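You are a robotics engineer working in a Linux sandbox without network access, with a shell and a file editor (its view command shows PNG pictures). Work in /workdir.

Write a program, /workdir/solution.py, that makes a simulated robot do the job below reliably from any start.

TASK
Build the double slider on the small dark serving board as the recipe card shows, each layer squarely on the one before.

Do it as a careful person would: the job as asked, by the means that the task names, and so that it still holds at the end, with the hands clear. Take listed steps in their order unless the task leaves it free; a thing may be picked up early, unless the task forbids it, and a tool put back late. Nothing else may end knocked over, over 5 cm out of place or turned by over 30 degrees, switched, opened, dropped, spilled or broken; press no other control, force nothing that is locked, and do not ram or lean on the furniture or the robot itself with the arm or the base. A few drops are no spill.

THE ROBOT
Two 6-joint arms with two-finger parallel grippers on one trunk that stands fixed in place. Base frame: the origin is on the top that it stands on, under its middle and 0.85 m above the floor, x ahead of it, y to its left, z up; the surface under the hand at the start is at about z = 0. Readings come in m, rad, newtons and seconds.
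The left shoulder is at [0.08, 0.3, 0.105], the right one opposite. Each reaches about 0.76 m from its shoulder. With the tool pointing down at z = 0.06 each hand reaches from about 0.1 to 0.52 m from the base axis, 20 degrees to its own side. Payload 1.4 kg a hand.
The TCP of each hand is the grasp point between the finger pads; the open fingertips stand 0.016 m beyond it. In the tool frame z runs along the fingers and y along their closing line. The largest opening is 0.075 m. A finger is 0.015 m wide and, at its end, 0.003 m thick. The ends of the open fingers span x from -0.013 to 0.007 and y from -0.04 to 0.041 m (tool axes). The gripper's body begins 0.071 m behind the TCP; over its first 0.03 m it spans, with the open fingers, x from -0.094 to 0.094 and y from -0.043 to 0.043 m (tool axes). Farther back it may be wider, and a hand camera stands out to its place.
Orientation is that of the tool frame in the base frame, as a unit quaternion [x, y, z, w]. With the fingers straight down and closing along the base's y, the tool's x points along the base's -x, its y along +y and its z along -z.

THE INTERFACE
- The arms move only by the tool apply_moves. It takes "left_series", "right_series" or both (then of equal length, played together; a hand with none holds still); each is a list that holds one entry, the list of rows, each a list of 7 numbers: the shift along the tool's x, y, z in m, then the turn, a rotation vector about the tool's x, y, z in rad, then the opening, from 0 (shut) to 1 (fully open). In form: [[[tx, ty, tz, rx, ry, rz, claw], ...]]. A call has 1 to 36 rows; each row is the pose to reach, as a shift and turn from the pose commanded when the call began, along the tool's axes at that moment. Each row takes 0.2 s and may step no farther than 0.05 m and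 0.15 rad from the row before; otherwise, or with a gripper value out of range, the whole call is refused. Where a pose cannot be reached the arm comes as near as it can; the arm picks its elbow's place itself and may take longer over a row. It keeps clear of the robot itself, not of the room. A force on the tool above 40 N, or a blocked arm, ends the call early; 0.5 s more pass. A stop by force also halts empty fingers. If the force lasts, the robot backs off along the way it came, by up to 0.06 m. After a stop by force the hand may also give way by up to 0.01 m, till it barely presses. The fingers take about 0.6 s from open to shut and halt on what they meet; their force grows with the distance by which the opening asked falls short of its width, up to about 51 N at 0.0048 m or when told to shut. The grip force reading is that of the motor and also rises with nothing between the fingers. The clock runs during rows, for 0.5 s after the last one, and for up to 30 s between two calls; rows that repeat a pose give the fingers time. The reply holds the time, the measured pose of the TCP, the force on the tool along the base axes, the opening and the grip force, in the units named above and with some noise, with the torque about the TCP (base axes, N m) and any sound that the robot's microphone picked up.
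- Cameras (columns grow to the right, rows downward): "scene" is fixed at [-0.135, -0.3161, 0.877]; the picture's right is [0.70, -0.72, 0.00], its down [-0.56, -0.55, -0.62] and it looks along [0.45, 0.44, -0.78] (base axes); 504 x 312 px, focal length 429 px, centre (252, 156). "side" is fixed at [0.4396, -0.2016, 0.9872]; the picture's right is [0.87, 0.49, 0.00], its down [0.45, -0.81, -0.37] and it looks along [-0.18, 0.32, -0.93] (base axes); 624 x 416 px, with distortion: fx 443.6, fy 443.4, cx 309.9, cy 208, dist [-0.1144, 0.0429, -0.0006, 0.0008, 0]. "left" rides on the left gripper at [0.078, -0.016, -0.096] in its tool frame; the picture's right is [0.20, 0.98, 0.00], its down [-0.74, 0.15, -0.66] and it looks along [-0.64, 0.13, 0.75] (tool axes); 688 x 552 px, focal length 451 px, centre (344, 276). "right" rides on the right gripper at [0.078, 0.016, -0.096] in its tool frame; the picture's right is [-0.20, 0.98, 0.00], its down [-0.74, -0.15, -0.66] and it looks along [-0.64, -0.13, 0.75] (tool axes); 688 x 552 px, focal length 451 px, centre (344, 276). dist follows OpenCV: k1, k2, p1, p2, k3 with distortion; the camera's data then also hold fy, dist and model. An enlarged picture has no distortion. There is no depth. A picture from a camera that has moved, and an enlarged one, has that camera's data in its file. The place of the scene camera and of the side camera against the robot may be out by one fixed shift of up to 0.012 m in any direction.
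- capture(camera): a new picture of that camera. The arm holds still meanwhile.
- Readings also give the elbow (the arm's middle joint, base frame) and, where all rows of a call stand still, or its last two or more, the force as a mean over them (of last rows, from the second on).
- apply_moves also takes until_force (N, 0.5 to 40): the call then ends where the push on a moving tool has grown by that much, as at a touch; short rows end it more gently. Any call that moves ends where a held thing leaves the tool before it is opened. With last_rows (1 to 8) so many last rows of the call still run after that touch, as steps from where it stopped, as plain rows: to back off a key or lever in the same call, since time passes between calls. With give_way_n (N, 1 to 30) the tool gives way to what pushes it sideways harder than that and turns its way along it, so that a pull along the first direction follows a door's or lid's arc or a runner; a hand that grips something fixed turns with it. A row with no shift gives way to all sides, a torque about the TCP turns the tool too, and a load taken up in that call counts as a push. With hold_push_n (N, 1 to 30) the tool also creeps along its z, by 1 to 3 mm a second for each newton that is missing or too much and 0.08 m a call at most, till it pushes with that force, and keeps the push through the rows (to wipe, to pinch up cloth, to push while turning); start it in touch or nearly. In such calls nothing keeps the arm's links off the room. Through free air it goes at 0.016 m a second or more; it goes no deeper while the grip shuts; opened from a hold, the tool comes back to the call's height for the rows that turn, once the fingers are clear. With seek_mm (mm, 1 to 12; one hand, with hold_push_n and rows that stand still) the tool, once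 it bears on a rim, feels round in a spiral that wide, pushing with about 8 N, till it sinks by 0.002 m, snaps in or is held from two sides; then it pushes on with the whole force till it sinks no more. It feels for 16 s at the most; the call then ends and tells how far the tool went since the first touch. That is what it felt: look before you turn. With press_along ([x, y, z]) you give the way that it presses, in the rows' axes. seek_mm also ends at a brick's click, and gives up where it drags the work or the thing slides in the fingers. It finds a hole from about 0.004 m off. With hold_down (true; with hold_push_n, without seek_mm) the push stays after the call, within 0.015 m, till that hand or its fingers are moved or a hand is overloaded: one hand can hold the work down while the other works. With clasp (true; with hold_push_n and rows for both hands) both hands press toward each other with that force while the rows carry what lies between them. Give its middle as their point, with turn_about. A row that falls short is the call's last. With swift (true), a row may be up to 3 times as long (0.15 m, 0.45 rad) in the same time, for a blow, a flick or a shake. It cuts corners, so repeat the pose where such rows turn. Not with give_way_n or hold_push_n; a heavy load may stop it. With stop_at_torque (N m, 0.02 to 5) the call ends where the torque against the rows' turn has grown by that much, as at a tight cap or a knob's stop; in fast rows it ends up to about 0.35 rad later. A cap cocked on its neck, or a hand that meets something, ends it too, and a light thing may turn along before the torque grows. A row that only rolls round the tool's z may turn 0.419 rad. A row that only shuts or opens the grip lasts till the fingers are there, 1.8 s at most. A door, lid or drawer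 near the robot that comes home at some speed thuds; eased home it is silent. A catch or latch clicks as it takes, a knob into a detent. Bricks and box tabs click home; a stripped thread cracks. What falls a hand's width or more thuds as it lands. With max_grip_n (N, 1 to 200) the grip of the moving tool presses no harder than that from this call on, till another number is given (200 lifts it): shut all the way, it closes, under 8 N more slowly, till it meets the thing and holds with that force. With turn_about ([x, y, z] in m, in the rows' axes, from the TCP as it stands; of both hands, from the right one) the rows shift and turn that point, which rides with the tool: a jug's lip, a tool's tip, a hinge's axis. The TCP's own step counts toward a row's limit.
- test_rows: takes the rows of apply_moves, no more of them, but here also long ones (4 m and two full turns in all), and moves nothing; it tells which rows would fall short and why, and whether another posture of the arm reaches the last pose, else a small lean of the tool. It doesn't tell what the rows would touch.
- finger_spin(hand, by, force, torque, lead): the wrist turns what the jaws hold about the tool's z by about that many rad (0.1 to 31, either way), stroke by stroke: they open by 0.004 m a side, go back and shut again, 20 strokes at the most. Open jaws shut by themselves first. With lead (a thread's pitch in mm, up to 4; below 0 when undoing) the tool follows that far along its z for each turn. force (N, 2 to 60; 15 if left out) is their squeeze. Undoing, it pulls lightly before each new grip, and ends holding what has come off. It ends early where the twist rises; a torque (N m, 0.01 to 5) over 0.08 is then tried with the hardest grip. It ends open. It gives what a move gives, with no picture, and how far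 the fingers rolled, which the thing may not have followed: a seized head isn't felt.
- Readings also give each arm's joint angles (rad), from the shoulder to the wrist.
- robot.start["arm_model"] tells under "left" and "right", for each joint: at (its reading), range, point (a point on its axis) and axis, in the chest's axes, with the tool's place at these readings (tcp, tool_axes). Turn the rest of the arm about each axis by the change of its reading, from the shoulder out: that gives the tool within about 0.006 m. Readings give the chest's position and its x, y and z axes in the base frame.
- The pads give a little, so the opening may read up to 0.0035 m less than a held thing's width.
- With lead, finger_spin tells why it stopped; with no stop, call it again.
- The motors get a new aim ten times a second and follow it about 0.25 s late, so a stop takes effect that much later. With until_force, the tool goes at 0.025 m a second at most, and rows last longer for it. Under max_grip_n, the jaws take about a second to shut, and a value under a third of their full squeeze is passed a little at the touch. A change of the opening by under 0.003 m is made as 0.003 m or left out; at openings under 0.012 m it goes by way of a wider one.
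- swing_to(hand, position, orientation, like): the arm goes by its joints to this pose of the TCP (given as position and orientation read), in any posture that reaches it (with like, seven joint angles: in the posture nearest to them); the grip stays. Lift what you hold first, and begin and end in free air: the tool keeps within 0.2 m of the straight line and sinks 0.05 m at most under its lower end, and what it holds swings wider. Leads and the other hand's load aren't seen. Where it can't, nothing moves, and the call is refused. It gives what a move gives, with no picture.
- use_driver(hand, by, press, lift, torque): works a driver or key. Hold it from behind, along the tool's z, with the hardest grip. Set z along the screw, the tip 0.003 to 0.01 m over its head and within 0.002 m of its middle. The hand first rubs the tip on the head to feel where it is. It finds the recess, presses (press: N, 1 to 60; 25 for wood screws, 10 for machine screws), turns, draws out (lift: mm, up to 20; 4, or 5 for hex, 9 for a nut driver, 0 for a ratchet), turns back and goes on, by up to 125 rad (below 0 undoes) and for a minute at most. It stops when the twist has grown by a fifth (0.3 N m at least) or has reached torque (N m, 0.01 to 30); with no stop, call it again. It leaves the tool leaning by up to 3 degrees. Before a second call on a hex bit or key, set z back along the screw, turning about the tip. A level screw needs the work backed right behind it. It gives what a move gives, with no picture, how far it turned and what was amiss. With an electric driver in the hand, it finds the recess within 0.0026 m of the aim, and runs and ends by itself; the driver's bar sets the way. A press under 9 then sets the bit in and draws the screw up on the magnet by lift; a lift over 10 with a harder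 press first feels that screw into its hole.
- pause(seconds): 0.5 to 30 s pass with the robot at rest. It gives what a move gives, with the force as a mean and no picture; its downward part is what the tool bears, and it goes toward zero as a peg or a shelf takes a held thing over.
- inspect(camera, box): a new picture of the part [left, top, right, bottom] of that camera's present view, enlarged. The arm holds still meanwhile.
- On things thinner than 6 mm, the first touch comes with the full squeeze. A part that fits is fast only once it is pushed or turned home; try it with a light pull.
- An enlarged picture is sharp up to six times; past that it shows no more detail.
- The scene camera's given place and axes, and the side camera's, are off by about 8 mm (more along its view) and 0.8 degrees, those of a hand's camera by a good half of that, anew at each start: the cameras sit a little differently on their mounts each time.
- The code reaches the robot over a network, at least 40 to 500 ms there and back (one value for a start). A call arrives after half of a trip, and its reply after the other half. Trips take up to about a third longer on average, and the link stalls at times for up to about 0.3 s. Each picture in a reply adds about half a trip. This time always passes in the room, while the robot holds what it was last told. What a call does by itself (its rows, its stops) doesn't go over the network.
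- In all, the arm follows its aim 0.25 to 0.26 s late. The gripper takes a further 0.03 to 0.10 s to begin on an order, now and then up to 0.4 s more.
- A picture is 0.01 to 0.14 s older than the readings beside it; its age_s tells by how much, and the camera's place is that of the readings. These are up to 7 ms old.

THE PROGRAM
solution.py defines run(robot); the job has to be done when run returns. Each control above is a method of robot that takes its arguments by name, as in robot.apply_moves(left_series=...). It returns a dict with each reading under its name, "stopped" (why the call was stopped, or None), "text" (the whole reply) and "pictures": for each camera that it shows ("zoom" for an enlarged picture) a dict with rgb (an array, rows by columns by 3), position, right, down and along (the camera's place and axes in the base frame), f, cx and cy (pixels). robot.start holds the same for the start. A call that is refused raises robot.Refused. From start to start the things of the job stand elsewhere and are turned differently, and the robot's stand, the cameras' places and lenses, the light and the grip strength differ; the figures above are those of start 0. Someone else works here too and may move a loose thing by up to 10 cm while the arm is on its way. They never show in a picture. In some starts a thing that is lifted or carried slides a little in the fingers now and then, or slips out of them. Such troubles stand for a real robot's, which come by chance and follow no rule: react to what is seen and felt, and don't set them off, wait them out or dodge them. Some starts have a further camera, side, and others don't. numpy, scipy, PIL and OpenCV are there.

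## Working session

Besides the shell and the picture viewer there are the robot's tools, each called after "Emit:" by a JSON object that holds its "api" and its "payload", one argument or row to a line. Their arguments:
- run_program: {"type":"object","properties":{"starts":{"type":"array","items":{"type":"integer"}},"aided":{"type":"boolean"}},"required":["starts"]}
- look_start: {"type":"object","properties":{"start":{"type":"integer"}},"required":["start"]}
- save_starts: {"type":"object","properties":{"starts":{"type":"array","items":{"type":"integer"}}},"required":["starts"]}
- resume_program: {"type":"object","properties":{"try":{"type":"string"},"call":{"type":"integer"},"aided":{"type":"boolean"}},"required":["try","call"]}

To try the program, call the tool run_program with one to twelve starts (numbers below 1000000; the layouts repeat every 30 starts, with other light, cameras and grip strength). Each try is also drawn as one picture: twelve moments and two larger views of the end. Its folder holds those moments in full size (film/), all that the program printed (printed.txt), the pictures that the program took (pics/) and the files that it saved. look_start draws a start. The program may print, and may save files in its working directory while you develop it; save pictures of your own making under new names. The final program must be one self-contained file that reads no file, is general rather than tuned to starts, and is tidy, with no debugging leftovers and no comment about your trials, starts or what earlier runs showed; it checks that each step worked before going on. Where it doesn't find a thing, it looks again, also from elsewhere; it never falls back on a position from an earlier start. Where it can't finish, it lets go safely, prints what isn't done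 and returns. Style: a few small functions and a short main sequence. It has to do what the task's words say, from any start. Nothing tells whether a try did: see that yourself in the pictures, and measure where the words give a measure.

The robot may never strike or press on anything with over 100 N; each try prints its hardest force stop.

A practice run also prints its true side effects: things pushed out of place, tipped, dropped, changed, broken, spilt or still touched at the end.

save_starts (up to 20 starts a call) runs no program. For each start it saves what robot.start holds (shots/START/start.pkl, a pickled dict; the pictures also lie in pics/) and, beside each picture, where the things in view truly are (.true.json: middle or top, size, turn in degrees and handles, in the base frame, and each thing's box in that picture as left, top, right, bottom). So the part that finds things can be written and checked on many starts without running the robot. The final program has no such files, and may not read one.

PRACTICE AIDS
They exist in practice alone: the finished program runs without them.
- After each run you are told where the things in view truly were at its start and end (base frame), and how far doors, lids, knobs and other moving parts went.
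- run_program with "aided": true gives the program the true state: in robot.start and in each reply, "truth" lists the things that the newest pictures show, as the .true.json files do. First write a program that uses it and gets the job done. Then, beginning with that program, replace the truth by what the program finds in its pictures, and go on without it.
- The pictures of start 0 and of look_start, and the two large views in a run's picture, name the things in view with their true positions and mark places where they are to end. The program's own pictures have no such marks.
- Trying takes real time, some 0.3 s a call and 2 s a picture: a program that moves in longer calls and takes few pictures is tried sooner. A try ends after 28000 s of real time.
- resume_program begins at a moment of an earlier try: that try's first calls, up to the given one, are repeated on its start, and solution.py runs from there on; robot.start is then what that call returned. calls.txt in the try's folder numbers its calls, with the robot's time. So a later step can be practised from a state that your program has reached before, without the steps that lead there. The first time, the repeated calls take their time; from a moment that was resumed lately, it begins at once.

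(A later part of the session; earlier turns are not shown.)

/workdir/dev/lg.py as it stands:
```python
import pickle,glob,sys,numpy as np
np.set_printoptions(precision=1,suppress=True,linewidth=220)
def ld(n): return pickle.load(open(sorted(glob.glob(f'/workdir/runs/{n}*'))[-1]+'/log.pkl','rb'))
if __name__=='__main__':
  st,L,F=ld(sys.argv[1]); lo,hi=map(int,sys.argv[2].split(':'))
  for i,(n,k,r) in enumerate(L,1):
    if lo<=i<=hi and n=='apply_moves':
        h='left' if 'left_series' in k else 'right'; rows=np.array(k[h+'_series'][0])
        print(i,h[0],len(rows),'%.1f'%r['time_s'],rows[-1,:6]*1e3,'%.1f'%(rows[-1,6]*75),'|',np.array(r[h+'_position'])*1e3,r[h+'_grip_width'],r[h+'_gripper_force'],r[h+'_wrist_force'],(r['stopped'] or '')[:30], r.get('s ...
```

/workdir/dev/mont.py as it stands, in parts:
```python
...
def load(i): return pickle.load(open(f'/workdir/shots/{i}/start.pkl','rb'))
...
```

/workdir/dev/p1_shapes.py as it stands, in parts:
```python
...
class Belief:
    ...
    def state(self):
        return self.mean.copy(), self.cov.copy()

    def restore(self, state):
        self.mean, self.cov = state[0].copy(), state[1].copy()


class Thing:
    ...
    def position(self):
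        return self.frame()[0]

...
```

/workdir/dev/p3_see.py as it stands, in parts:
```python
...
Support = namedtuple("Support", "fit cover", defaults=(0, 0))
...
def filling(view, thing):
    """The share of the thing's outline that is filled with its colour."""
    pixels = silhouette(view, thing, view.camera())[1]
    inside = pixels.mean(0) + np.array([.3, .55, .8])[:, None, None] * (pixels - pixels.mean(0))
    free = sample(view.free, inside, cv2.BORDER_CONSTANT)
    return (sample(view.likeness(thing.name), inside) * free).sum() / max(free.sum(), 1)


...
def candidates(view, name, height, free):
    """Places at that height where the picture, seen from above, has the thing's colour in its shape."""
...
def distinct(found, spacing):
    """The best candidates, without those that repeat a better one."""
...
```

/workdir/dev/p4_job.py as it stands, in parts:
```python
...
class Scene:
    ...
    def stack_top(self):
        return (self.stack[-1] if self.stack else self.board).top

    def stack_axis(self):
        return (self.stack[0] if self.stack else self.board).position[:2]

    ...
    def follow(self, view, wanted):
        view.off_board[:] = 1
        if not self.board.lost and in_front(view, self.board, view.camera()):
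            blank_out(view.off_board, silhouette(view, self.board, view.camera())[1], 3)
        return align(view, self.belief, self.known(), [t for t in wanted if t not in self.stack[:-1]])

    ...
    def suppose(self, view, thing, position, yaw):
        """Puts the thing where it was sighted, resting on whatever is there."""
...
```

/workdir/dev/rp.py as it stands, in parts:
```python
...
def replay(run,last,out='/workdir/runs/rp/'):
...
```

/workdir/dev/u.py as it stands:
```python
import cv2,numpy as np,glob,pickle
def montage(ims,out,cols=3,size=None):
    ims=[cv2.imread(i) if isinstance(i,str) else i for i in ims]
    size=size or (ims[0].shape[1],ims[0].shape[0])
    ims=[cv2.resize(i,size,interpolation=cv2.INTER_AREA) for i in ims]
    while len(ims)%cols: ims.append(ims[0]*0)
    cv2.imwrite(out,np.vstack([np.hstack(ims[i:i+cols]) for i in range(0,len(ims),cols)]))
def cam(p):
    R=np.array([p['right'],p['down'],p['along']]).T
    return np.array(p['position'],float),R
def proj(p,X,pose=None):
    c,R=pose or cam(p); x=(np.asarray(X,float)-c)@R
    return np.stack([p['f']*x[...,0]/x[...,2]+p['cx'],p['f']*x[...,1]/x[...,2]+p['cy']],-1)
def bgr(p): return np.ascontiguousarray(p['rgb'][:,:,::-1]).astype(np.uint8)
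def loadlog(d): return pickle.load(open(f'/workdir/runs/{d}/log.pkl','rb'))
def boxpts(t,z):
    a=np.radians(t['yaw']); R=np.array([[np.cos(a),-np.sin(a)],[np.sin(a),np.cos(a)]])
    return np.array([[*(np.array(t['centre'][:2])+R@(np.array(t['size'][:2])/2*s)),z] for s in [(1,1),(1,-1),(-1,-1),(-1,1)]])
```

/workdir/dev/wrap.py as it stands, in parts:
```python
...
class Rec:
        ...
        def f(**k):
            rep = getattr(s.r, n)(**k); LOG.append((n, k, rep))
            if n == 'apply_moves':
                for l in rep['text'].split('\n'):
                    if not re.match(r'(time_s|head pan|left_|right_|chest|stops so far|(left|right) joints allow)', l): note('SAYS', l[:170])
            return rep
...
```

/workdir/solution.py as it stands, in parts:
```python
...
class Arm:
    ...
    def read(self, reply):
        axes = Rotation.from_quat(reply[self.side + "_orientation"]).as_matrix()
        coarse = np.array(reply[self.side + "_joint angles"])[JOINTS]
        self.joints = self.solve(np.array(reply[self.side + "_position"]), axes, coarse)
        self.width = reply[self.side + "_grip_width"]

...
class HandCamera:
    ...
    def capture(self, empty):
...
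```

```bash
cd /workdir/dev; cat sh.py | head -20; awk '$1>=70 && $1<=105' ../runs/037_start78/notes.txt | cut -c1-150; python3 sh.py 037_start78 70:91 4 1600
```

```text
import sys
from u import *
d=sorted(glob.glob(f'/workdir/runs/{sys.argv[1]}*'))[-1]
lo,hi=[int(a) for a in sys.argv[2].split(':')]
f=[x for x in sorted(glob.glob(d+'/dbg/*.jpg')) if lo<=int(x[-7:-4])<=hi]
cols=int(sys.argv[3]) if len(sys.argv)>3 else 4; W=int(sys.argv[4]) if len(sys.argv)>4 else 1600
ims=[]
for x in f:
    im=cv2.imread(x)[:400]; cv2.putText(im,x[-7:-4],(5,390),0,1,(0,255,255),2); ims.append(im)
w=W//cols; montage(ims,'/workdir/dev/m.png',cols,(w,int(w*400/688)))
70     fill 0.9904
70   look l let 0.58/0.60 hee 1.00/0.66 cro 0.88/1.00 boa 0.86/0.51 pat 1.00/0.39 tra 1.00/0.23
70   miss 0 [ 0.7 -0.3 -1.6]
70 arrived [ 0.2 -0.8 -1.6]
70 release [ 0.7 -0.  -0.  22. ] 0.018 1
73     fill 0
73   look l let 1.00/1.00 boa 0.81/0.69 tra 0.90/0.13
73 placed [   -4.1    -5.2    35.1 -1090.3]
73 nudge [-2.9 -6.6] [ 3.4 -6.4]
76     fill 0
76   look l let 1.00/0.81 cro 0.97/0.78 boa 0.91/0.57 pat 0.96/0.78 pat 0.94/0.36 tra 1.00/0.43
80     fill 0
80   look l let 1.00/1.00 cro 0.80/1.00 boa 0.90/0.37 pat 1.00/0.76 tra 1.00/0.41
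80   miss 0.016 [ 0.5 -3.6  2.5]
82     fill 0
82   look l let 0.99/1.00 cro 0.84/1.00 boa 0.86/0.37 pat 1.00/0.76 tra 1.00/0.41
82   miss 0.016 [ 0.1 -0.7  1. ]
84     fill 0
84   look l let 0.90/0.89 cro 0.87/0.75 boa 0.87/0.28 pat 0.96/0.71 tra 1.00/0.30
84   miss 0 [-0.2  0.3 -1.1]
84 arrived [ 0.1  0.3 -1.1]
90     fill 0
90   look l let 0.52/0.79 cro 0.93/1.00 boa 0.85/0.61 pat 0.96/0.72 tra 0.99/0.45
90 nudged [-6.1 -0.5]
90 nudge [-6.1 -0.5] [-3.4 -5.1]
93     fill 0
93   look l let 0.58/0.35 cro 1.00/0.28 boa 0.72/0.71 pat 1.00/0.41 pat 0.75/0.42 tra 1.00/0.32
95     fill 0
95   look l let 0.48/0.59 cro 0.94/0.39 boa 0.74/0.71 pat 1.00/0.45 pat 0.88/0.18 tra 1.00/0.29
95   miss 0.016 [-0.3 -2.   0.2]
97     fill 0
97   look l let 0.51/0.58 cro 0.94/0.40 boa 0.79/0.70 pat 1.00/0.45 tra 1.00/0.29
97   miss 0.016 [ 0.   0.2 -0. ]
101     fill 0
101   look l let 0.59/0.47 cro 1.00/0.26 boa 0.77/0.69 pat 1.00/0.38 tra 1.00/0.23
101   miss 0 [-1.3  0.4 -1.2]
101 arrived [-0.5  1.2 -1.2]
105     fill 0
105   look l let 0.78/0.40 cro 0.93/0.38 boa 0.70/0.72 pat 1.00/0.43 pat 1.00/0.25 tra 1.00/0.31
105 nudged [-0.5  6.9]
105 stacked 1
105 plan tomato left 0.35 0.4189 0.01863
```

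View /workdir/dev/m.png

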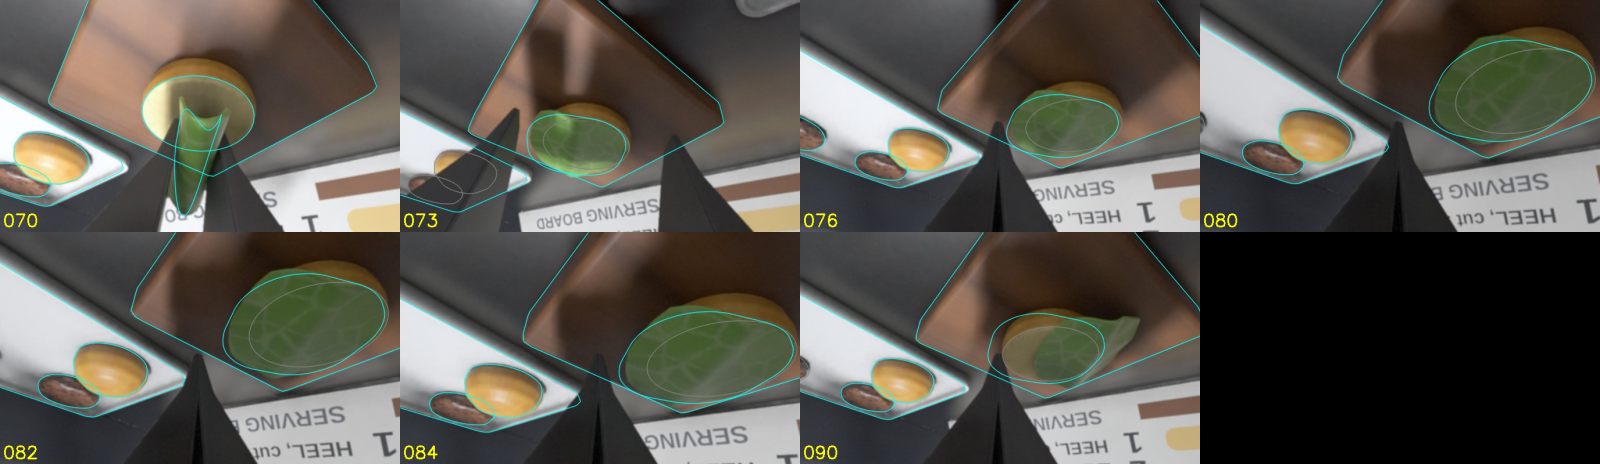

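```bash
cd /workdir/dev; cat > nz.py <<'E'
import sys,pickle,glob,numpy as np
from scipy.spatial.transform import Rotation as R
np.set_printoptions(precision=1,suppress=True,linewidth=200)
d=sorted(glob.glob(f'/workdir/runs/{sys.argv[1]}*'))[-1]; lo,hi=map(int,sys.argv[2].split(':')); side=sys.argv[3]
st,L,F=pickle.load(open(d+'/log.pkl','rb'))
fr=[f for f in F if f[0]<=lo][-1]; heel=[x for x in fr[3] if x[0]=='heel'][0][1]
rep=[r[2] for r in L[:fr[0]] if side+'_position' in r[2]][-1]
p0=np.array(rep[side+'_position']); A0=R.from_quat(rep[side+'_orientation']).as_matrix(); tcp,ax=fr[2]
yaw=np.arctan2(-ax[0,1],ax[1,1]); c,s=np.cos(yaw),np.sin(yaw); T=np.array([[c,-s,0],[s,c,0],[0,0,1]])
for n in range(lo,hi+1):
    name,k,r=L[n-1]
    if side+'_position' not in r: print(n,name); continue
    p=np.array(r[side+'_position']); A=R.from_quat(r[side+'_orientation']).as_matrix()
    tip=tcp+(p-p0)+ax@A0.T@A@[-.001,0,.016]
    rows=k.get(side+'_series',[[]])[0]
    print(n,name,len(rows),'tip',(tip-heel)@T*1e3,'F',r[side+'_wrist_force'],'last row',np.array(rows[-1][:3])*1e3 if rows else '', 'max',np.abs(np.array(rows)[:,:3]).max(0)*1e3 if rows else '',r.get('time_s'))
E
python3 nz.py 037_start78 84:90 left; python3 nz.py 037_start45 86:94 left; ls ../runs/037_start78 ../runs/037_start78/film
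```

```text
84 capture
85 apply_moves 9 tip [ 17.3 -34.2   4.7] F [4.7, -10.1, 1.7] last row [ -0.6  12.9 -19.2] max [ 7.9 12.9 19.2] 150.4
86 apply_moves 5 tip [ 17.4 -32.5   5.9] F [-0.9, -0.9, -3.9] last row [-6.5  3.4 -8.5] max [6.5 3.4 8.5] 151.9
87 apply_moves 5 tip [ 18.1 -32.7   7.2] F [-0.2, 0.0, -4.8] last row [ 0.2 -3.  -0.9] max [0.4 3.1 1. ] 153.5
88 apply_moves 5 tip [ 21.4 -37.6  10.5] F [-5.3, 10.4, -2.2] last row [ 7.2 -8.9 18.6] max [ 8.4  8.9 19.6] 155.1
89 apply_moves 10 tip [-17.3 -35.6  37.5] F [7.0, -8.3, 1.4] last row [ 24.6   4.8 -49.3] max [24.6  4.8 49.3] 157.7
90 capture
86 apply_moves 4 tip [-22.2 -54.3  24.7] F [6.4, -10.1, 2.4] last row [ 0.1 -5.9 -0.9] max [0.1 5.9 0.9] 159.3
87 apply_moves 4 tip [-23.7 -52.7  24.6] F [-1.5, -0.4, -4.3] last row [-2.7  2.4 -7.5] max [2.7 2.4 7.5] 160.8
88 capture
89 apply_moves 6 tip [-23.7 -52.9  10.6] F [-7.3, 10.4, -2.6] last row [15.3 -0.7 35.4] max [15.3  0.7 35.4] 163.3
90 capture
91 apply_moves 10 tip [-15.1 -34.7   9.9] F [-8.9, 9.9, -2.6] last row [-7.4 21.1  3.3] max [ 7.4 21.1  3.3] 166.7
92 apply_moves 5 tip [-18.3 -39.1   7.3] F [6.0, -6.6, 0.6] last row [ -4.8 -11.8 -15.4] max [ 4.8 11.8 16.7] 168.5
93 apply_moves 11 tip [-57.5 -36.8  39.9] F [7.6, -7.3, 1.9] last row [ 30.3   2.  -39.4] max [30.3  2.4 39.4] 171.4
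94 capture
../runs/037_start78:
calls.txt
dbg
film
film.png
log.pkl
notes.txt
pics
printed.txt
solution.py

../runs/037_start78/film:
00_0s.png
01_25s.png
02_55s.png
03_88s.png
04_119s.png
05_158s.png
06_198s.png
07_247s.png
08_317s.png
09_416s.png
10_519s.png
11_614s.png
```

```bash
cd /workdir/dev
cat > x11.py <<'E'
import numpy as np
from scipy.spatial.transform import Rotation as R
def run(robot):
    s=robot.start; side=min(('left','right'),key=lambda a:s[a+'_grip_width']); w=s[side+'_grip_width']
    ax=R.from_quat(s[side+'_orientation']).as_matrix(); yaw=np.arctan2(-ax[0,1],ax[1,1]); u=np.array([np.cos(yaw),np.sin(yaw)]); v=np.array([-u[1],u[0]])
    def tell(tag):
        T=robot.capture(camera=side)['truth']; h=[t for t in T if 'heel' in t['name']]; l=[t for t in T if 'lettuce' in t['name']]
        if h and l:
            e=(np.array(l[0]['centre'])-h[0]['centre'])*1e3; print(tag,'%.1f %.1f z %.1f'%(e[:2]@u,e[:2]@v,e[2]))
    tell('before')
    for lo,hi in((.024,.037),(.040,.053),(.056,.077)):
        rows=[[0]*6+[min(1,o/.075)] for o in np.arange(lo,hi,.004) for _ in (0,1)]
        r=robot.apply_moves(**{side+'_series':[rows]},max_grip_n=3.5); tell('%.3f t%.1f'%(r[side+'_grip_width'],r['time_s']-s['time_s']))
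E
cp x11.py ../solution.py; for r in 032_start48 030_start33 030_start44 030_start31 036_start45 037_start45 037_start78 037_start39 035_start32; do echo $r $(grep release ../runs/$r/notes.txt | sed -n 2p); done; sed -n 68,73p ../runs/037_start78/calls.txt | cut -c1-120
```

```text
032_start48 92 release [ 0.3 0. -0. 72.6] 0.0193 1
030_start33 69 release [ 0.3 0. 0. -27.2] 0.0191 1
030_start44 59 release [ 1.1 -0. 0. 10.9] 0.0196 1
030_start31 70 release [ 1. 0. 0. 29.3] 0.0201 1
036_start45 73 release [ 0.4 0. 0. 10.5] 0.0194 1
037_start45 75 release [ 0.6 0. 0. 22.4] 0.019 1
037_start78 70 release [ 0.7 -0. -0. 22. ] 0.018 1
037_start39 70 release [ 2.4 -0. 0. 52. ] 0.0199 1
035_start32 60 release [ 0.2 -0. 0. 1.3] 0.0192 1
68 124.7 s apply_moves
69 126.6 s apply_moves
70 126.6 s capture
71 128.4 s apply_moves
72 130.8 s apply_moves
73 130.8 s capture
```

Emit:
{"api": "resume_program", "payload": {
  "try": "037_start78",
  "call": 70,
  "aided": true
}}

```text
start 78: the program ran to its end; ended at 135 s after 7 calls; force stops 0; side effects: none; picture: runs/038_start78/film.png
truly, at the start (base frame, m): slider heel middle [0.243, -0.22, 0.012]; lettuce leaf middle [0.312, 0.167, 0.013], its own corners [[0.293, 0.196, 0.013], [0.284, 0.146, 0.013], [0.331, 0.139, 0.013], [0.34, 0.186, 0.013]], 100% lying open; tomato slice middle [0.224, 0.183, 0.017]; slider patty middle [0.245, -0.3, 0.011]; slider patty middle [0.336, -0.296, 0.01]; cheddar slice middle [0.21, 0.104, 0.013], its own corners [[0.188, 0.135, 0.013], [0.179, 0.083, 0.013], [0.231, 0.073, 0.013], [0.241, 0.125, 0.013]], 100% lying open; cheddar slice middle [0.298, 0.088, 0.013], its own corners [[0.275, 0.117, 0.013], [0.269, 0.065, 0.013], [0.322, 0.058, 0.013], [0.328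, 0.112, 0.013]], 100% lying open; slider crown middle [0.333, -0.22, 0.015]; serving board middle [0.347, -0.068, 0.01], turned 12.0 degrees; bun tray middle [0.288, -0.259, 0.006], turned -89.0 degrees; garnish tray middle [0.261, 0.135, 0.006], turned -100.0 degrees; recipe card middle [0.567, -0.091, 0.133], turned -99.0 degrees
truly, at the end (base frame, m): slider heel middle [0.347, -0.067, 0.028]; lettuce leaf middle [0.346, -0.073, 0.037], its own corners [[0.311, -0.068, 0.035], [0.344, -0.107, 0.034], [0.379, -0.076, 0.035], [0.348, -0.039, 0.037]], 100% lying open; tomato slice middle [0.223, 0.183, 0.017]; slider patty middle [0.245, -0.3, 0.011]; slider patty middle [0.336, -0.296, 0.01]; cheddar slice middle [0.209, 0.104, 0.013], its own corners [[0.188, 0.135, 0.013], [0.178, 0.082, 0.013], [0.231, 0.073, 0.013], [0.24, 0.125, 0.013]], 100% lying open; cheddar slice middle [0.298, 0.088, 0.013], its own corners [[0.274, 0.117, 0.013], [0.269, 0.065, 0.013], [0.322, 0.058, 0.013], [0.327, 0.112, 0.013]], 100% lying open; slider crown middle [0.333, -0.22, 0.015]; serving board middle [0.347, -0.068, 0.01], turned 12.0 degrees; bun tray middle [0.288, -0.259, 0.006], turned -89.0 degrees; recipe card middle [0.567, -0.091, 0.133], turned -99.0 degrees; garnish tray middle [0.261, 0.135, 0.006], turned -100.0 degrees
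before -0.6 -0.8 z 30.0
0.036 t2.3 4.3 -1.1 z 20.0
0.051 t4.6 3.9 -4.6 z 9.0
0.072 t7.8 3.9 -4.6 z 9.0
```

```bash
cd /workdir/dev; python3 - <<'E'
s=open('x11.py').read()
s=s.replace("    tell('before')\n","""    z0=s[side+'_position'][2]; down=ax.T@[0,0,-.0012]
    for i in range(8):
        r=robot.apply_moves(**{side+'_series':[[[*down,0,0,0,.02/.075]]*2]},max_grip_n=10)
        if z0-r[side+'_position'][2]>.0022: break
    print('sank',i,z0-r[side+'_position'][2])
    tell('before')
""")
open('x11.py','w').write(s)
E
cp x11.py ../solution.py
```

```text
(no output)
```

Emit:
{"api": "resume_program", "payload": {
  "try": "037_start78",
  "call": 70,
  "aided": true
}}

```text
start 78: the program ran to its end; ended at 146 s after 15 calls; force stops 0; side effects: none; picture: runs/039_start78/film.png
truly, at the start (base frame, m): slider heel middle [0.243, -0.22, 0.012]; lettuce leaf middle [0.312, 0.167, 0.013], its own corners [[0.293, 0.196, 0.013], [0.284, 0.146, 0.013], [0.331, 0.139, 0.013], [0.34, 0.186, 0.013]], 100% lying open; tomato slice middle [0.224, 0.183, 0.017]; slider patty middle [0.245, -0.3, 0.011]; slider patty middle [0.336, -0.296, 0.01]; cheddar slice middle [0.21, 0.104, 0.013], its own corners [[0.188, 0.135, 0.013], [0.179, 0.083, 0.013], [0.231, 0.073, 0.013], [0.241, 0.125, 0.013]], 100% lying open; cheddar slice middle [0.298, 0.088, 0.013], its own corners [[0.275, 0.117, 0.013], [0.269, 0.065, 0.013], [0.322, 0.058, 0.013], [0.328, 0.112, 0.013]], 100% lying open; slider crown middle [0.333, -0.22, 0.015]; serving board middle [0.347, -0.068, 0.01], turned 12.0 degrees; bun tray middle [0.288, -0.259, 0.006], turned -89.0 degrees; garnish tray middle [0.261, 0.135, 0.006], turned -100.0 degrees; recipe card middle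 [0.567, -0.091, 0.133], turned -99.0 degrees
truly, at the end (base frame, m): slider heel middle [0.347, -0.067, 0.028]; lettuce leaf middle [0.348, -0.078, 0.037], its own corners [[0.314, -0.073, 0.035], [0.346, -0.112, 0.031], [0.381, -0.083, 0.035], [0.351, -0.045, 0.037]], 100% lying open; tomato slice middle [0.223, 0.183, 0.017]; slider patty middle [0.245, -0.3, 0.011]; slider patty middle [0.336, -0.296, 0.01]; cheddar slice middle [0.209, 0.104, 0.013], its own corners [[0.188, 0.135, 0.013], [0.178, 0.082, 0.013], [0.231, 0.073, 0.013], [0.24, 0.125, 0.013]], 100% lying open; cheddar slice middle [0.298, 0.088, 0.013], its own corners [[0.274, 0.117, 0.013], [0.269, 0.065, 0.013], [0.322, 0.058, 0.013], [0.327, 0.112, 0.013]], 100% lying open; slider crown middle [0.333, -0.22, 0.015]; serving board middle [0.347, -0.068, 0.01], turned 12.0 degrees; bun tray middle [0.288, -0.259, 0.006], turned -89.0 degrees; recipe card middle [0.567, -0.091, 0.133], turned -99.0 degrees; garnish tray middle [0.261, 0.135, 0.006], turned -100.0 degrees
sank 7 0.0
before 5.1 -1.7 z 30.0
0.036 t14.3 10.1 -2.0 z 21.0
0.052 t16.7 9.0 -6.3 z 9.0
0.075 t19.8 9.0 -6.3 z 9.0
```

Emit:
{"api": "resume_program", "payload": {
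  "try": "037_start45",
  "call": 75,
  "aided": true
}}

```text
start 45: the program ran to its end; ended at 149 s after 8 calls; force stops 0; side effects: none; picture: runs/040_start45/film.png
truly, at the start (base frame, m): slider heel middle [0.227, -0.211, 0.012]; lettuce leaf middle [0.326, 0.155, 0.013], its own corners [[0.31, 0.186, 0.013], [0.295, 0.138, 0.013], [0.341, 0.125, 0.013], [0.356, 0.171, 0.013]], 100% lying open; tomato slice middle [0.24, 0.181, 0.017]; slider patty middle [0.227, -0.291, 0.011]; slider patty middle [0.318, -0.288, 0.01]; cheddar slice middle [0.216, 0.105, 0.013], its own corners [[0.199, 0.138, 0.013], [0.183, 0.088, 0.013], [0.234, 0.072, 0.013], [0.25, 0.123, 0.013]], 100% lying open; cheddar slice middle [0.302, 0.078, 0.013], its own corners [[0.282, 0.11, 0.013], [0.27, 0.059, 0.013], [0.322, 0.046, 0.013], [0.334, 0.098, 0.013]], 100% lying open; slider crown middle [0.317, -0.212, 0.015]; serving board middle [0.39, -0.076, 0.01], turned -1.0 degrees; bun tray middle [0.271, -0.25, 0.006], turned -91.0 degrees; garnish tray middle [0.271, 0.13, 0.006], turned -107.0 degrees; recipe card middle [0.606, -0.069, 0.133], turned -82.0 degrees
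truly, at the end (base frame, m): slider heel middle [0.389, -0.076, 0.028]; lettuce leaf middle [0.383, -0.082, 0.037], its own corners [[0.348, -0.084, 0.033], [0.387, -0.116, 0.033], [0.416, -0.081, 0.036], [0.38, -0.049, 0.037]], 100% lying open; tomato slice middle [0.237, 0.181, 0.017]; slider patty middle [0.227, -0.291, 0.011]; slider patty middle [0.318, -0.288, 0.01]; cheddar slice middle [0.215, 0.105, 0.013], its own corners [[0.197, 0.138, 0.013], [0.181, 0.087, 0.013], [0.232, 0.071, 0.013], [0.248, 0.122, 0.013]], 100% lying open; cheddar slice middle [0.301, 0.079, 0.013], its own corners [[0.281, 0.11, 0.013], [0.269, 0.059, 0.013], [0.321, 0.047, 0.013], [0.333, 0.099, 0.013]], 100% lying open; slider crown middle [0.317, -0.212, 0.015]; serving board middle [0.39, -0.076, 0.01], turned -1.0 degrees; bun tray middle [0.271, -0.25, 0.006], turned -91.0 degrees; recipe card middle [0.606, -0.069, 0.133], turned -82.0 degrees; garnish tray middle [0.269, 0.13, 0.006], turned -107.0 degrees
sank 0 0.002799999999999997
before -7.7 -1.5 z 28.0
0.036 t4.2 -7.7 -1.5 z 25.0
0.052 t6.9 0.8 -8.4 z 9.0
0.075 t10.6 0.8 -8.4 z 9.0
```

Emit:
{"api": "resume_program", "payload": {
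  "try": "032_start48",
  "call": 92,
  "aided": true
}}

```text
start 48: the program ran to its end; ended at 167 s after 11 calls; force stops 0; side effects: none; picture: runs/041_start48/film.png
truly, at the start (base frame, m): slider heel middle [0.243, -0.22, 0.012]; lettuce leaf middle [0.312, 0.167, 0.013], its own corners [[0.293, 0.196, 0.013], [0.284, 0.146, 0.013], [0.331, 0.139, 0.013], [0.34, 0.186, 0.013]], 100% lying open; tomato slice middle [0.224, 0.183, 0.017]; slider patty middle [0.245, -0.3, 0.011]; slider patty middle [0.336, -0.296, 0.01]; cheddar slice middle [0.21, 0.104, 0.013], its own corners [[0.188, 0.135, 0.013], [0.179, 0.083, 0.013], [0.231, 0.073, 0.013], [0.241, 0.125, 0.013]], 100% lying open; cheddar slice middle [0.298, 0.088, 0.013], its own corners [[0.275, 0.117, 0.013], [0.269, 0.065, 0.013], [0.322, 0.058, 0.013], [0.328, 0.112, 0.013]], 100% lying open; slider crown middle [0.333, -0.22, 0.015]; serving board middle [0.347, -0.068, 0.01], turned 12.0 degrees; bun tray middle [0.288, -0.259, 0.006], turned -89.0 degrees; garnish tray middle [0.261, 0.135, 0.006], turned -100.0 degrees; recipe card middle [0.567, -0.091, 0.133], turned -99.0 degrees
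truly, at the end (base frame, m): slider heel middle [0.346, -0.067, 0.028]; lettuce leaf middle [0.349, -0.065, 0.037], its own corners [[0.314, -0.062, 0.035], [0.348, -0.099, 0.036], [0.382, -0.067, 0.035], [0.35, -0.031, 0.035]], 100% lying open; tomato slice middle [0.223, 0.183, 0.017]; slider patty middle [0.245, -0.3, 0.011]; slider patty middle [0.336, -0.296, 0.01]; cheddar slice middle [0.209, 0.104, 0.013], its own corners [[0.188, 0.135, 0.013], [0.179, 0.083, 0.013], [0.231, 0.073, 0.013], [0.24, 0.125, 0.013]], 100% lying open; cheddar slice middle [0.298, 0.088, 0.013], its own corners [[0.274, 0.117, 0.013], [0.269, 0.065, 0.013], [0.322, 0.059, 0.013], [0.327, 0.112, 0.013]], 100% lying open; slider crown middle [0.333, -0.22, 0.015]; serving board middle [0.347, -0.068, 0.01], turned 13.0 degrees; bun tray middle [0.288, -0.259, 0.006], turned -89.0 degrees; recipe card middle [0.567, -0.091, 0.133], turned -99.0 degrees; garnish tray middle [0.261, 0.135, 0.006], turned -100.0 degrees
sank 3 0.0031000000000000055
before -3.1 2.6 z 26.0
0.036 t11.5 -3.1 2.6 z 24.0
0.052 t14.0 0.4 3.6 z 17.0
0.075 t17.3 0.4 3.6 z 9.0
```

```bash
cd /workdir/dev; cp x11.py x11b.py; sed -i 's/for i in range(8):/i=0; r=s\n    for i in range(0):/' x11.py; cp x11.py ../solution.py
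```

```text
(no output)
```

Emit:
{"api": "resume_program", "payload": {
  "try": "030_start33",
  "call": 69,
  "aided": true
}}

```text
start 33: the program ran to its end; ended at 151 s after 7 calls; force stops 0; side effects: none; picture: runs/042_start33/film.png
truly, at the start (base frame, m): slider heel middle [0.27, -0.221, 0.012]; lettuce leaf middle [0.3, 0.167, 0.013], its own corners [[0.274, 0.191, 0.013], [0.277, 0.141, 0.013], [0.324, 0.145, 0.013], [0.322, 0.193, 0.013]], 100% lying open; tomato slice middle [0.21, 0.163, 0.017]; slider patty middle [0.273, -0.302, 0.011]; slider patty middle [0.365, -0.295, 0.01]; cheddar slice middle [0.214, 0.083, 0.013], its own corners [[0.186, 0.108, 0.013], [0.189, 0.055, 0.013], [0.242, 0.057, 0.013], [0.239, 0.111, 0.013]], 100% lying open; cheddar slice middle [0.304, 0.088, 0.013], its own corners [[0.275, 0.111, 0.013], [0.281, 0.058, 0.013], [0.334, 0.064, 0.013], [0.327, 0.118, 0.013]], 100% lying open; slider crown middle [0.36, -0.219, 0.015]; serving board middle [0.333, -0.062, 0.01], turned -174.0 degrees; bun tray middle [0.316, -0.259, 0.006], turned -88.0 degrees; garnish tray middle [0.257, 0.125, 0.006], turned -87.0 degrees; recipe card middle [0.582, -0.012, 0.133], turned -75.0 degrees
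truly, at the end (base frame, m): slider heel middle [0.333, -0.061, 0.028]; lettuce leaf middle [0.331, -0.069, 0.037], its own corners [[0.296, -0.065, 0.035], [0.329, -0.103, 0.033], [0.364, -0.072, 0.036], [0.333, -0.035, 0.037]], 100% lying open; tomato slice middle [0.21, 0.162, 0.017]; slider patty middle [0.273, -0.302, 0.011]; slider patty middle [0.365, -0.295, 0.01]; cheddar slice middle [0.214, 0.083, 0.013], its own corners [[0.186, 0.108, 0.013], [0.189, 0.055, 0.013], [0.242, 0.057, 0.013], [0.239, 0.111, 0.013]], 100% lying open; cheddar slice middle [0.304, 0.088, 0.013], its own corners [[0.275, 0.11, 0.013], [0.281, 0.058, 0.013], [0.334, 0.064, 0.013], [0.327, 0.118, 0.013]], 100% lying open; slider crown middle [0.36, -0.219, 0.015]; serving board middle [0.333, -0.062, 0.01], turned -174.0 degrees; bun tray middle [0.316, -0.259, 0.006], turned -88.0 degrees; garnish tray middle [0.257, 0.125, 0.006], turned -87.0 degrees; recipe card middle [0.582, -0.012, 0.133], turned -75.0 degrees
sank 0 0.0
before -1.4 -0.1 z 29.0
0.036 t7.8 0.3 -2.8 z 25.0
0.052 t10.6 5.0 -6.6 z 9.0
0.075 t14.3 5.0 -6.6 z 9.0
```

Emit:
{"api": "resume_program", "payload": {
  "try": "030_start44",
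  "call": 59,
  "aided": true
}}

```text
start 44: the program ran to its end; ended at 115 s after 7 calls; force stops 0; side effects: none; picture: runs/043_start44/film.png
truly, at the start (base frame, m): slider heel middle [0.402, -0.326, 0.012]; lettuce leaf middle [0.146, -0.029, 0.013], its own corners [[0.111, -0.027, 0.013], [0.145, -0.064, 0.013], [0.18, -0.031, 0.013], [0.147, 0.005, 0.013]], 100% lying open; tomato slice middle [0.08, -0.09, 0.017]; slider patty middle [0.462, -0.379, 0.011]; slider patty middle [0.52, -0.308, 0.01]; cheddar slice middle [0.135, -0.149, 0.013], its own corners [[0.097, -0.147, 0.013], [0.133, -0.186, 0.013], [0.172, -0.15, 0.013], [0.136, -0.111, 0.013]], 100% lying open; cheddar slice middle [0.201, -0.087, 0.013], its own corners [[0.163, -0.089, 0.013], [0.202, -0.125, 0.013], [0.238, -0.086, 0.013], [0.199, -0.049, 0.013]], 100% lying open; slider crown middle [0.463, -0.259, 0.015]; serving board middle [0.334, -0.189, 0.01], turned -45.0 degrees; bun tray middle [0.461, -0.319, 0.006], turned -42.0 degrees; recipe card middle [0.562, -0.023, 0.133], turned -41.0 degrees; garnish tray middle [0.14, -0.089, 0.006], turned -47.0 degrees
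truly, at the end (base frame, m): slider heel middle [0.335, -0.189, 0.028]; lettuce leaf middle [0.337, -0.194, 0.037], its own corners [[0.352, -0.163, 0.036], [0.305, -0.181, 0.036], [0.323, -0.224, 0.034], [0.368, -0.207, 0.034]], 100% lying open; tomato slice middle [0.08, -0.09, 0.017]; slider patty middle [0.462, -0.379, 0.011]; slider patty middle [0.52, -0.308, 0.01]; cheddar slice middle [0.135, -0.149, 0.013], its own corners [[0.097, -0.147, 0.013], [0.133, -0.186, 0.013], [0.172, -0.15, 0.013], [0.136, -0.111, 0.013]], 100% lying open; cheddar slice middle [0.201, -0.087, 0.013], its own corners [[0.163, -0.089, 0.013], [0.202, -0.125, 0.013], [0.238, -0.086, 0.013], [0.199, -0.049, 0.013]], 100% lying open; slider crown middle [0.463, -0.259, 0.015]; serving board middle [0.334, -0.189, 0.01], turned -45.0 degrees; bun tray middle [0.461, -0.319, 0.006], turned -42.0 degrees; garnish tray middle [0.14, -0.089, 0.006], turned -47.0 degrees; recipe card middle [0.562, -0.023, 0.133], turned -41.0 degrees
sank 0 0.0
before 3.7 -1.6 z 28.0
0.035 t2.4 0.5 -1.3 z 22.0
0.052 t5.4 -0.2 -5.4 z 9.0
0.075 t8.9 -0.2 -5.4 z 9.0
```

Emit:
{"api": "resume_program", "payload": {
  "try": "030_start31",
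  "call": 70,
  "aided": true
}}

```text
start 31: the program ran to its end; ended at 156 s after 7 calls; force stops 0; side effects: none; picture: runs/044_start31/film.png
truly, at the start (base frame, m): slider heel middle [0.273, -0.155, 0.012]; lettuce leaf middle [0.321, 0.236, 0.013], its own corners [[0.288, 0.247, 0.013], [0.311, 0.202, 0.013], [0.353, 0.225, 0.013], [0.331, 0.268, 0.013]], 100% lying open; tomato slice middle [0.241, 0.195, 0.017]; slider patty middle [0.266, -0.235, 0.011]; slider patty middle [0.357, -0.241, 0.01]; cheddar slice middle [0.277, 0.124, 0.013], its own corners [[0.241, 0.135, 0.013], [0.265, 0.088, 0.013], [0.313, 0.112, 0.013], [0.289, 0.16, 0.013]], 100% lying open; cheddar slice middle [0.357, 0.165, 0.013], its own corners [[0.321, 0.174, 0.013], [0.348, 0.128, 0.013], [0.394, 0.155, 0.013], [0.367, 0.201, 0.013]], 100% lying open; slider crown middle [0.363, -0.165, 0.015]; serving board middle [0.253, -0.02, 0.01], turned -90.0 degrees; bun tray middle [0.314, -0.199, 0.006], turned -96.0 degrees; garnish tray middle [0.299, 0.18, 0.006], turned -63.0 degrees; recipe card middle [0.578, -0.05, 0.133], turned -79.0 degrees
truly, at the end (base frame, m): slider heel middle [0.253, -0.021, 0.028]; lettuce leaf middle [0.26, -0.016, 0.037], its own corners [[0.226, -0.011, 0.036], [0.257, -0.05, 0.037], [0.293, -0.021, 0.034], [0.264, 0.017, 0.033]], 100% lying open; tomato slice middle [0.241, 0.195, 0.017]; slider patty middle [0.266, -0.235, 0.011]; slider patty middle [0.357, -0.241, 0.01]; cheddar slice middle [0.277, 0.124, 0.013], its own corners [[0.241, 0.135, 0.013], [0.265, 0.088, 0.013], [0.313, 0.112, 0.013], [0.289, 0.16, 0.013]], 100% lying open; cheddar slice middle [0.357, 0.165, 0.013], its own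 corners [[0.321, 0.174, 0.013], [0.348, 0.128, 0.013], [0.394, 0.155, 0.013], [0.366, 0.201, 0.013]], 100% lying open; slider crown middle [0.363, -0.165, 0.015]; serving board middle [0.253, -0.02, 0.01], turned -90.0 degrees; bun tray middle [0.314, -0.199, 0.006], turned -96.0 degrees; garnish tray middle [0.299, 0.18, 0.006], turned -63.0 degrees; recipe card middle [0.578, -0.05, 0.133], turned -79.0 degrees
sank 0 0.0
before -0.9 0.5 z 29.0
0.036 t3.2 -2.6 1.6 z 24.0
0.052 t6.3 -0.6 8.6 z 9.0
0.075 t10.1 -0.6 8.6 z 9.0
```

Emit:
{"api": "resume_program", "payload": {
  "try": "035_start32",
  "call": 60,
  "aided": true
}}

```text
start 32: the program ran to its end; ended at 114 s after 7 calls; force stops 0; side effects: none; picture: runs/045_start32/film.png
truly, at the start (base frame, m): slider heel middle [0.418, -0.369, 0.012]; lettuce leaf middle [0.2, -0.036, 0.013], its own corners [[0.165, -0.034, 0.013], [0.199, -0.071, 0.013], [0.233, -0.038, 0.013], [0.201, -0.002, 0.013]], 100% lying open; tomato slice middle [0.133, -0.096, 0.017]; slider patty middle [0.479, -0.421, 0.011]; slider patty middle [0.537, -0.351, 0.01]; cheddar slice middle [0.187, -0.156, 0.013], its own corners [[0.15, -0.154, 0.013], [0.185, -0.193, 0.013], [0.225, -0.157, 0.013], [0.189, -0.118, 0.013]], 100% lying open; cheddar slice middle [0.254, -0.095, 0.013], its own corners [[0.216, -0.096, 0.013], [0.255, -0.132, 0.013], [0.291, -0.094, 0.013], [0.253, -0.057, 0.013]], 100% lying open; slider crown middle [0.479, -0.301, 0.015]; serving board middle [0.334, -0.26, 0.01], turned -45.0 degrees; bun tray middle [0.478, -0.361, 0.006], turned -42.0 degrees; recipe card middle [0.58, -0.063, 0.133], turned -53.0 degrees; garnish tray middle [0.193, -0.096, 0.006], turned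 -48.0 degrees
truly, at the end (base frame, m): slider heel middle [0.334, -0.258, 0.028]; lettuce leaf middle [0.337, -0.264, 0.037], its own corners [[0.359, -0.237, 0.036], [0.309, -0.244, 0.037], [0.316, -0.29, 0.034], [0.364, -0.284, 0.034]], 100% lying open; tomato slice middle [0.133, -0.096, 0.017]; slider patty middle [0.479, -0.421, 0.011]; slider patty middle [0.537, -0.351, 0.01]; cheddar slice middle [0.187, -0.156, 0.013], its own corners [[0.15, -0.154, 0.013], [0.185, -0.193, 0.013], [0.225, -0.157, 0.013], [0.189, -0.118, 0.013]], 100% lying open; cheddar slice middle [0.254, -0.095, 0.013], its own corners [[0.216, -0.096, 0.013], [0.255, -0.132, 0.013], [0.292, -0.094, 0.013], [0.253, -0.057, 0.013]], 100% lying open; slider crown middle [0.479, -0.301, 0.015]; serving board middle [0.334, -0.26, 0.01], turned -45.0 degrees; bun tray middle [0.478, -0.361, 0.006], turned -42.0 degrees; garnish tray middle [0.194, -0.096, 0.006], turned -48.0 degrees; recipe card middle [0.58, -0.063, 0.133], turned -53.0 degrees; box lid middle [0.026, 0.011, -0.13], turned -45.0 degrees
sank 0 0.0
before 1.7 -1.4 z 29.0
0.036 t2.3 4.7 -2.0 z 24.0
0.052 t4.6 1.7 -6.5 z 9.0
0.075 t7.7 1.7 -6.5 z 9.0
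```

```bash
cd /workdir/dev
python3 - <<'E'
import glob,re,collections
names=['hee','let','tom','pat','che','pat','che','cro']
D=collections.defaultdict(list)
for d in sorted(glob.glob('/workdir/runs/03[0-7]*')):
    try: N=open(d+'/notes.txt').read().split('\n')
    except: continue
    for i,l in enumerate(N):
        w=l.split()
        if len(w)>2 and w[1]=='stacked':
            nm=names[int(w[2])]; lk=[x for x in N[:i] if ' look ' in x][-1]
            m=re.findall(nm+r' ([\d.]+)/([\d.]+)',lk)
            D[nm].append((float(m[0][0]) if m else -1,float(m[0][1]) if m else -1,d[14:]+':'+w[0]))
for k,v in D.items(): v.sort(); print(k,len(v),'median',v[len(v)//2][0],v[:7])
E
```

```text
hee 38 median 1.0 [(0.87, 1.0, '036_start39:202'), (0.96, 1.0, '034_start4:39'), (0.97, 1.0, '035_start34:41'), (0.98, 1.0, '032_start44:35'), (0.98, 1.0, '037_start69:32'), (1.0, 1.0, '030_start30:28'), (1.0, 1.0, '030_start31:38')]
let 34 median 1.0 [(-1, -1, '036_start45:85'), (0.49, 1.0, '037_start75:249'), (0.78, 0.4, '037_start78:105'), (0.79, 1.0, '030_start44:62'), (0.81, 1.0, '033_start7:103'), (0.89, 0.71, '033_start1:105'), (0.89, 0.76, '032_start48:136')]
tom 33 median 0.93 [(0.64, 1.0, '037_start75:289'), (0.8, 1.0, '036_start42:118'), (0.83, 1.0, '036_start40:104'), (0.84, 1.0, '034_start10:138'), (0.87, 1.0, '034_start4:134'), (0.88, 1.0, '032_start31:133'), (0.88, 1.0, '035_start38:104')]
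pat 66 median 0.86 [(0.65, 1.0, '037_start75:414'), (0.67, 1.0, '036_start42:151'), (0.7, 1.0, '030_start47:142'), (0.7, 1.0, '032_start31:162'), (0.71, 1.0, '030_start33:151'), (0.71, 1.0, '032_start44:147'), (0.72, 1.0, '030_start31:130')]
che 65 median 0.98 [(0.46, 0.54, '033_start1:547'), (0.59, 0.88, '033_start7:476'), (0.71, 0.55, '037_start69:215'), (0.72, 0.54, '037_start39:245'), (0.79, 0.53, '033_start7:679'), (0.81, 0.72, '033_start1:409'), (0.82, 0.55, '034_start10:324')]
cro 32 median 0.94 [(0.79, 0.43, '030_start30:239'), (0.85, 0.46, '032_start49:266'), (0.87, 0.4, '036_start41:265'), (0.87, 0.4, '037_start78:397'), (0.88, 0.31, '035_start32:268'), (0.88, 0.42, '034_start4:346'), (0.88, 0.44, '035_start37:272')]
```

```bash
cd /workdir/dev; cat rp.py; cat x10.py; cat build.sh
```

```text
"""perception replay with grips: rp.py RUN last [first printed]"""
import sys,os,shutil,glob
from lg import *
src=''.join(open(f).read() for f in('p1_shapes.py','p2_arm.py','p3_see.py','p4_job.py','wrap.py'))
exec(src)
def replay(run,last,out='/workdir/runs/rp/'):
    global OUT
    st,L,F=ld(run); OUT=out; shutil.rmtree(out,ignore_errors=True); os.makedirs(out); LOG.clear(); NOTES.clear()
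    ev=[l.split() for l in open(sorted(glob.glob(f'/workdir/runs/{run}*'))[-1]+'/notes.txt')]
    ev=[w for w in ev if len(w)>1 and w[1] in('taken','release','stacked')]
    class R:
        start=st
        def capture(s,camera): return LOG[-1][2]
    sc=Scene(R())
    for n,k,r in L[:last]:
        LOG.append((n,k,r))
        if n=='apply_moves': sc.busy=sc.arms['right_series' in k]; sc.busy.read(r)
        elif n=='capture' and k['camera'] in('left','right'): sc.look(sc.arms[k['camera']=='right'])
        for w in ev:
            if int(w[0])==len(LOG):
                f=sc.foods[int(w[-1])]
                if w[1]=='taken': sc.grasp(sc.busy,f)
                elif w[1]=='release': sc.lay_on_stack(f,f.position); sc.taken=None
                else: sc.stack.append(f); note('stacked',f.name,f.lost,(f.position-np.r_[sc.stack_axis(),0])*1e3)
    return sc
if __name__=='__main__':
    sc=replay(sys.argv[1],int(sys.argv[2])); print('\n'.join(l for l in NOTES if int(l.split()[0])>=int((sys.argv+[0])[3]) and 'fill 0' != l[-6:]))

_approach, _place, RNG, DONE = approach, place, [], set()
def shove(scene, thing):
    rng = RNG[0]; a = rng.uniform(0, 6.28); d = rng.uniform(.02, .1) * np.array([np.cos(a), np.sin(a), 0]); y = rng.uniform(-.35, .35)
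    group = [thing]
    if thing is not scene.board and rng.random() < .6 and scene.tray_under(thing.position):
        tray = scene.tray_under(thing.position)
        group = [tray] + [f for f in scene.foods if not f.lost and not f.carrier and tray.outside(f.position) < 0]
    c = group[0].position
    for t in group:
        m = scene.belief.mean[t.slot]; m[:3] = c + turn(y) @ (m[:3] - c) + d; m[3] += y
    note('DROP', 'shv', 0.001 + len(group), [t.name for t in group], d * 1e3, y)

def approach(scene, arm, aim, needed, back, hover):
    if not RNG: RNG.append(np.random.default_rng(int(abs(arm.robot.start['left_position'][0]) * 1e4)))
    return _approach(scene, arm, aim, needed, back, hover)

_pick = pick
def pick(scene, food):
    if not RNG: RNG.append(np.random.default_rng(int(abs(scene.robot.start['left_position'][0]) * 1e4)))
    if food not in DONE and RNG[0].random() < .6: shove(scene, food)
    DONE.add(food)
    try: return _pick(scene, food)
    except GiveUp: 
        note('DROP', 'unreachable', 0.001); food.lost = True; return None

def place(scene, food, lean):
    if food.grips == 1 and food.name not in LIMP + ('heel',) and RNG[0].random() < .5:
        d = RNG[0].normal(0, 1, 2); d *= RNG[0].uniform(.008, .014) / np.linalg.norm(d)
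        old = scene.offset_in_hand; scene.offset_in_hand = lambda f: old(f) + np.r_[d, 0]
        note('DROP', 'mis', 0.001, d * 1e3); _place(scene, food, lean); del scene.offset_in_hand
        return
    if food.grips == 1 and RNG[0].random() < .4: shove(scene, scene.board)
    _place(scene, food, lean)
cd /workdir/dev; cat "$@" wrap.py > ../solution.py; python3 -c "import ast;ast.parse(open('../solution.py').read())"
```

```bash
cd /workdir/dev; cat > dr.py <<'E'
import sys
import rp
from rp import *
from multiprocessing import Pool
def one(job):
    run,n,idx=job; V=[]
    old=rp.debug
    rp.debug=lambda w,v,s,g={}:V.append((v,s))
    sc=replay(run,n,'/tmp/rp_%s_%d/'%(run,n)); view,sup=V[-1]; f=sc.foods[idx]
    if f in sc.stack: sc.stack.remove(f)
    ax=sc.stack_axis(); out=['%s:%d %s now %s fit %.2f/%.2f fill %.2f lost %d'%(run,n,f.name,((f.position[:2]-ax)*1e3).round(0),*sup.get(f,Support()),filling(view,f),f.lost)]
    f.lost=True
    for c in distinct(candidates(view,f.name,sc.stack_top(),view.free),.03)[:3]:
        if np.linalg.norm(c.position[:2]-ax)>.06: continue
        st=sc.belief.state(); sc.suppose(view,f,c.position,c.yaw); f0=filling(view,f); s=sc.follow(view,[f]).get(f,Support())
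        out.append('   cand %.2f %s fill %.2f -> %s fit %.2f/%.2f fill %.2f'%(c.score,((c.position[:2]-ax)*1e3).round(0),f0,((f.position[:2]-ax)*1e3).round(0),*s,filling(view,f))); sc.belief.restore(st); f.lost=True
    return '\n'.join(out)
jobs=eval(sys.argv[1])
with Pool(min(len(jobs),8),maxtasksperchild=1) as P:
    for o in P.map(one,jobs,1): print(o)
E
nproc; time python3 dr.py "[('037_start78',73,1),('037_start78',90,1),('037_start45',78,1),('037_start45',125,1),('037_start45',179,1),('037_start45',230,1),('037_start75',249,1),('037_start69',215,6),('030_start44',62,1),('033_start1',105,1)]"
```

```text
2
Still running in the background as job /tmp/bash_jobs.1000/41585eb56ad3 (pid 11015).
```

```bash
cat /tmp/bash_jobs.1000/41585eb56ad3/stdout /tmp/bash_jobs.1000/41585eb56ad3/stderr; ps aux | grep dr.py | head; ls /tmp | grep rp_; uptime
```

```text
2
agent    11286  0.0  0.0   3616  2064 ?        R    21:29   0:00 grep dr.py
rp_030_start44_62
rp_033_start1_105
rp_037_start45_125
rp_037_start45_179
rp_037_start45_230
rp_037_start45_78
rp_037_start69_215
rp_037_start75_249
rp_037_start78_73
rp_037_start78_90
rp_10053
rp_10054
rp_9714
rp_9715
 21:29:07 up 16:13,  0 users,  load average: 0.00, 0.37, 1.42
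```

```bash
kill -- -$(cat /tmp/bash_jobs.1000/41585eb56ad3/pid); cd /workdir/dev; sed -i 's/rp.debug=lambda w,v,s,g={}:V.append((v,s))/rp.debug=lambda w,v,s,g={}:V.__setitem__(slice(0,1),[(v,s)])/; s/Pool(min(len(jobs),8),maxtasksperchild=1)/Pool(2,maxtasksperchild=1)/; s/P.map(one,jobs,1): print(o)/P.imap(one,jobs,1): print(o,flush=True)/' dr.py; time OMP_NUM_THREADS=1 timeout 560 python3 dr.py "[('037_start78',73,1),('037_start78',90,1),('037_start45',78,1),('037_start45',125,1),('037_start45',179,1),('037_start45',230,1),('037_start75',249,1),('037_start69',215,6),('030_start44',62,1),('033_start1',105,1)]"
```

```text
037_start78:73 lettuce now [-3. -7.] fit 1.00/1.00 fill 0.99 lost 0
   cand 0.90 [-5. -7.] fill 0.98 -> [-4. -8.] fit 0.92/1.00 fill 0.99
037_start78:90 lettuce now [-3. -7.] fit 0.42/0.76 fill 0.52 lost 0
   cand 0.61 [ 6. 16.] fill 0.76 -> [12. 21.] fit 0.60/1.00 fill 0.61
037_start45:78 lettuce now [-10.  -3.] fit 0.92/0.94 fill 1.00 lost 0
   cand 0.90 [-12.  -3.] fill 1.00 -> [-14.  -2.] fit 0.96/0.88 fill 0.98
037_start45:125 lettuce now [-13.  -5.] fit 1.00/0.40 fill 0.97 lost 0
037_start45:179 lettuce now [-16.  -9.] fit 0.68/0.67 fill 0.99 lost 0
   cand 0.65 [-26.   4.] fill 0.75 -> [-18.  -9.] fit 0.64/0.65 fill 0.99
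037_start45:230 lettuce now [-18.  -9.] fit 0.61/0.60 fill 0.99 lost 0
   cand 0.52 [-28.   5.] fill 0.75 -> [-24.   2.] fit 0.60/0.67 fill 0.79
037_start75:249 lettuce now [-2.  2.] fit 0.49/1.00 fill 0.54 lost 0
   cand 0.55 [5. 6.] fill 0.73 -> [-3.  3.] fit 0.50/1.00 fill 0.55
037_start69:215 cheddar now [ 4. -0.] fit 0.71/0.55 fill 0.89 lost 0
   cand 0.79 [ 3. -1.] fill 0.91 -> [ 5. -1.] fit 0.67/0.53 fill 0.88
030_start44:62 lettuce now [ 2. -6.] fit 1.00/1.00 fill 1.00 lost 0
   cand 0.94 [ 2. -7.] fill 1.00 -> [ 4. -7.] fit 1.00/1.00 fill 1.00
033_start1:105 lettuce now [-109.  105.] fit 0.74/0.84 fill 0.00 lost 0
real	3m0.082s
user	5m25.490s
sys	0m8.905s
```

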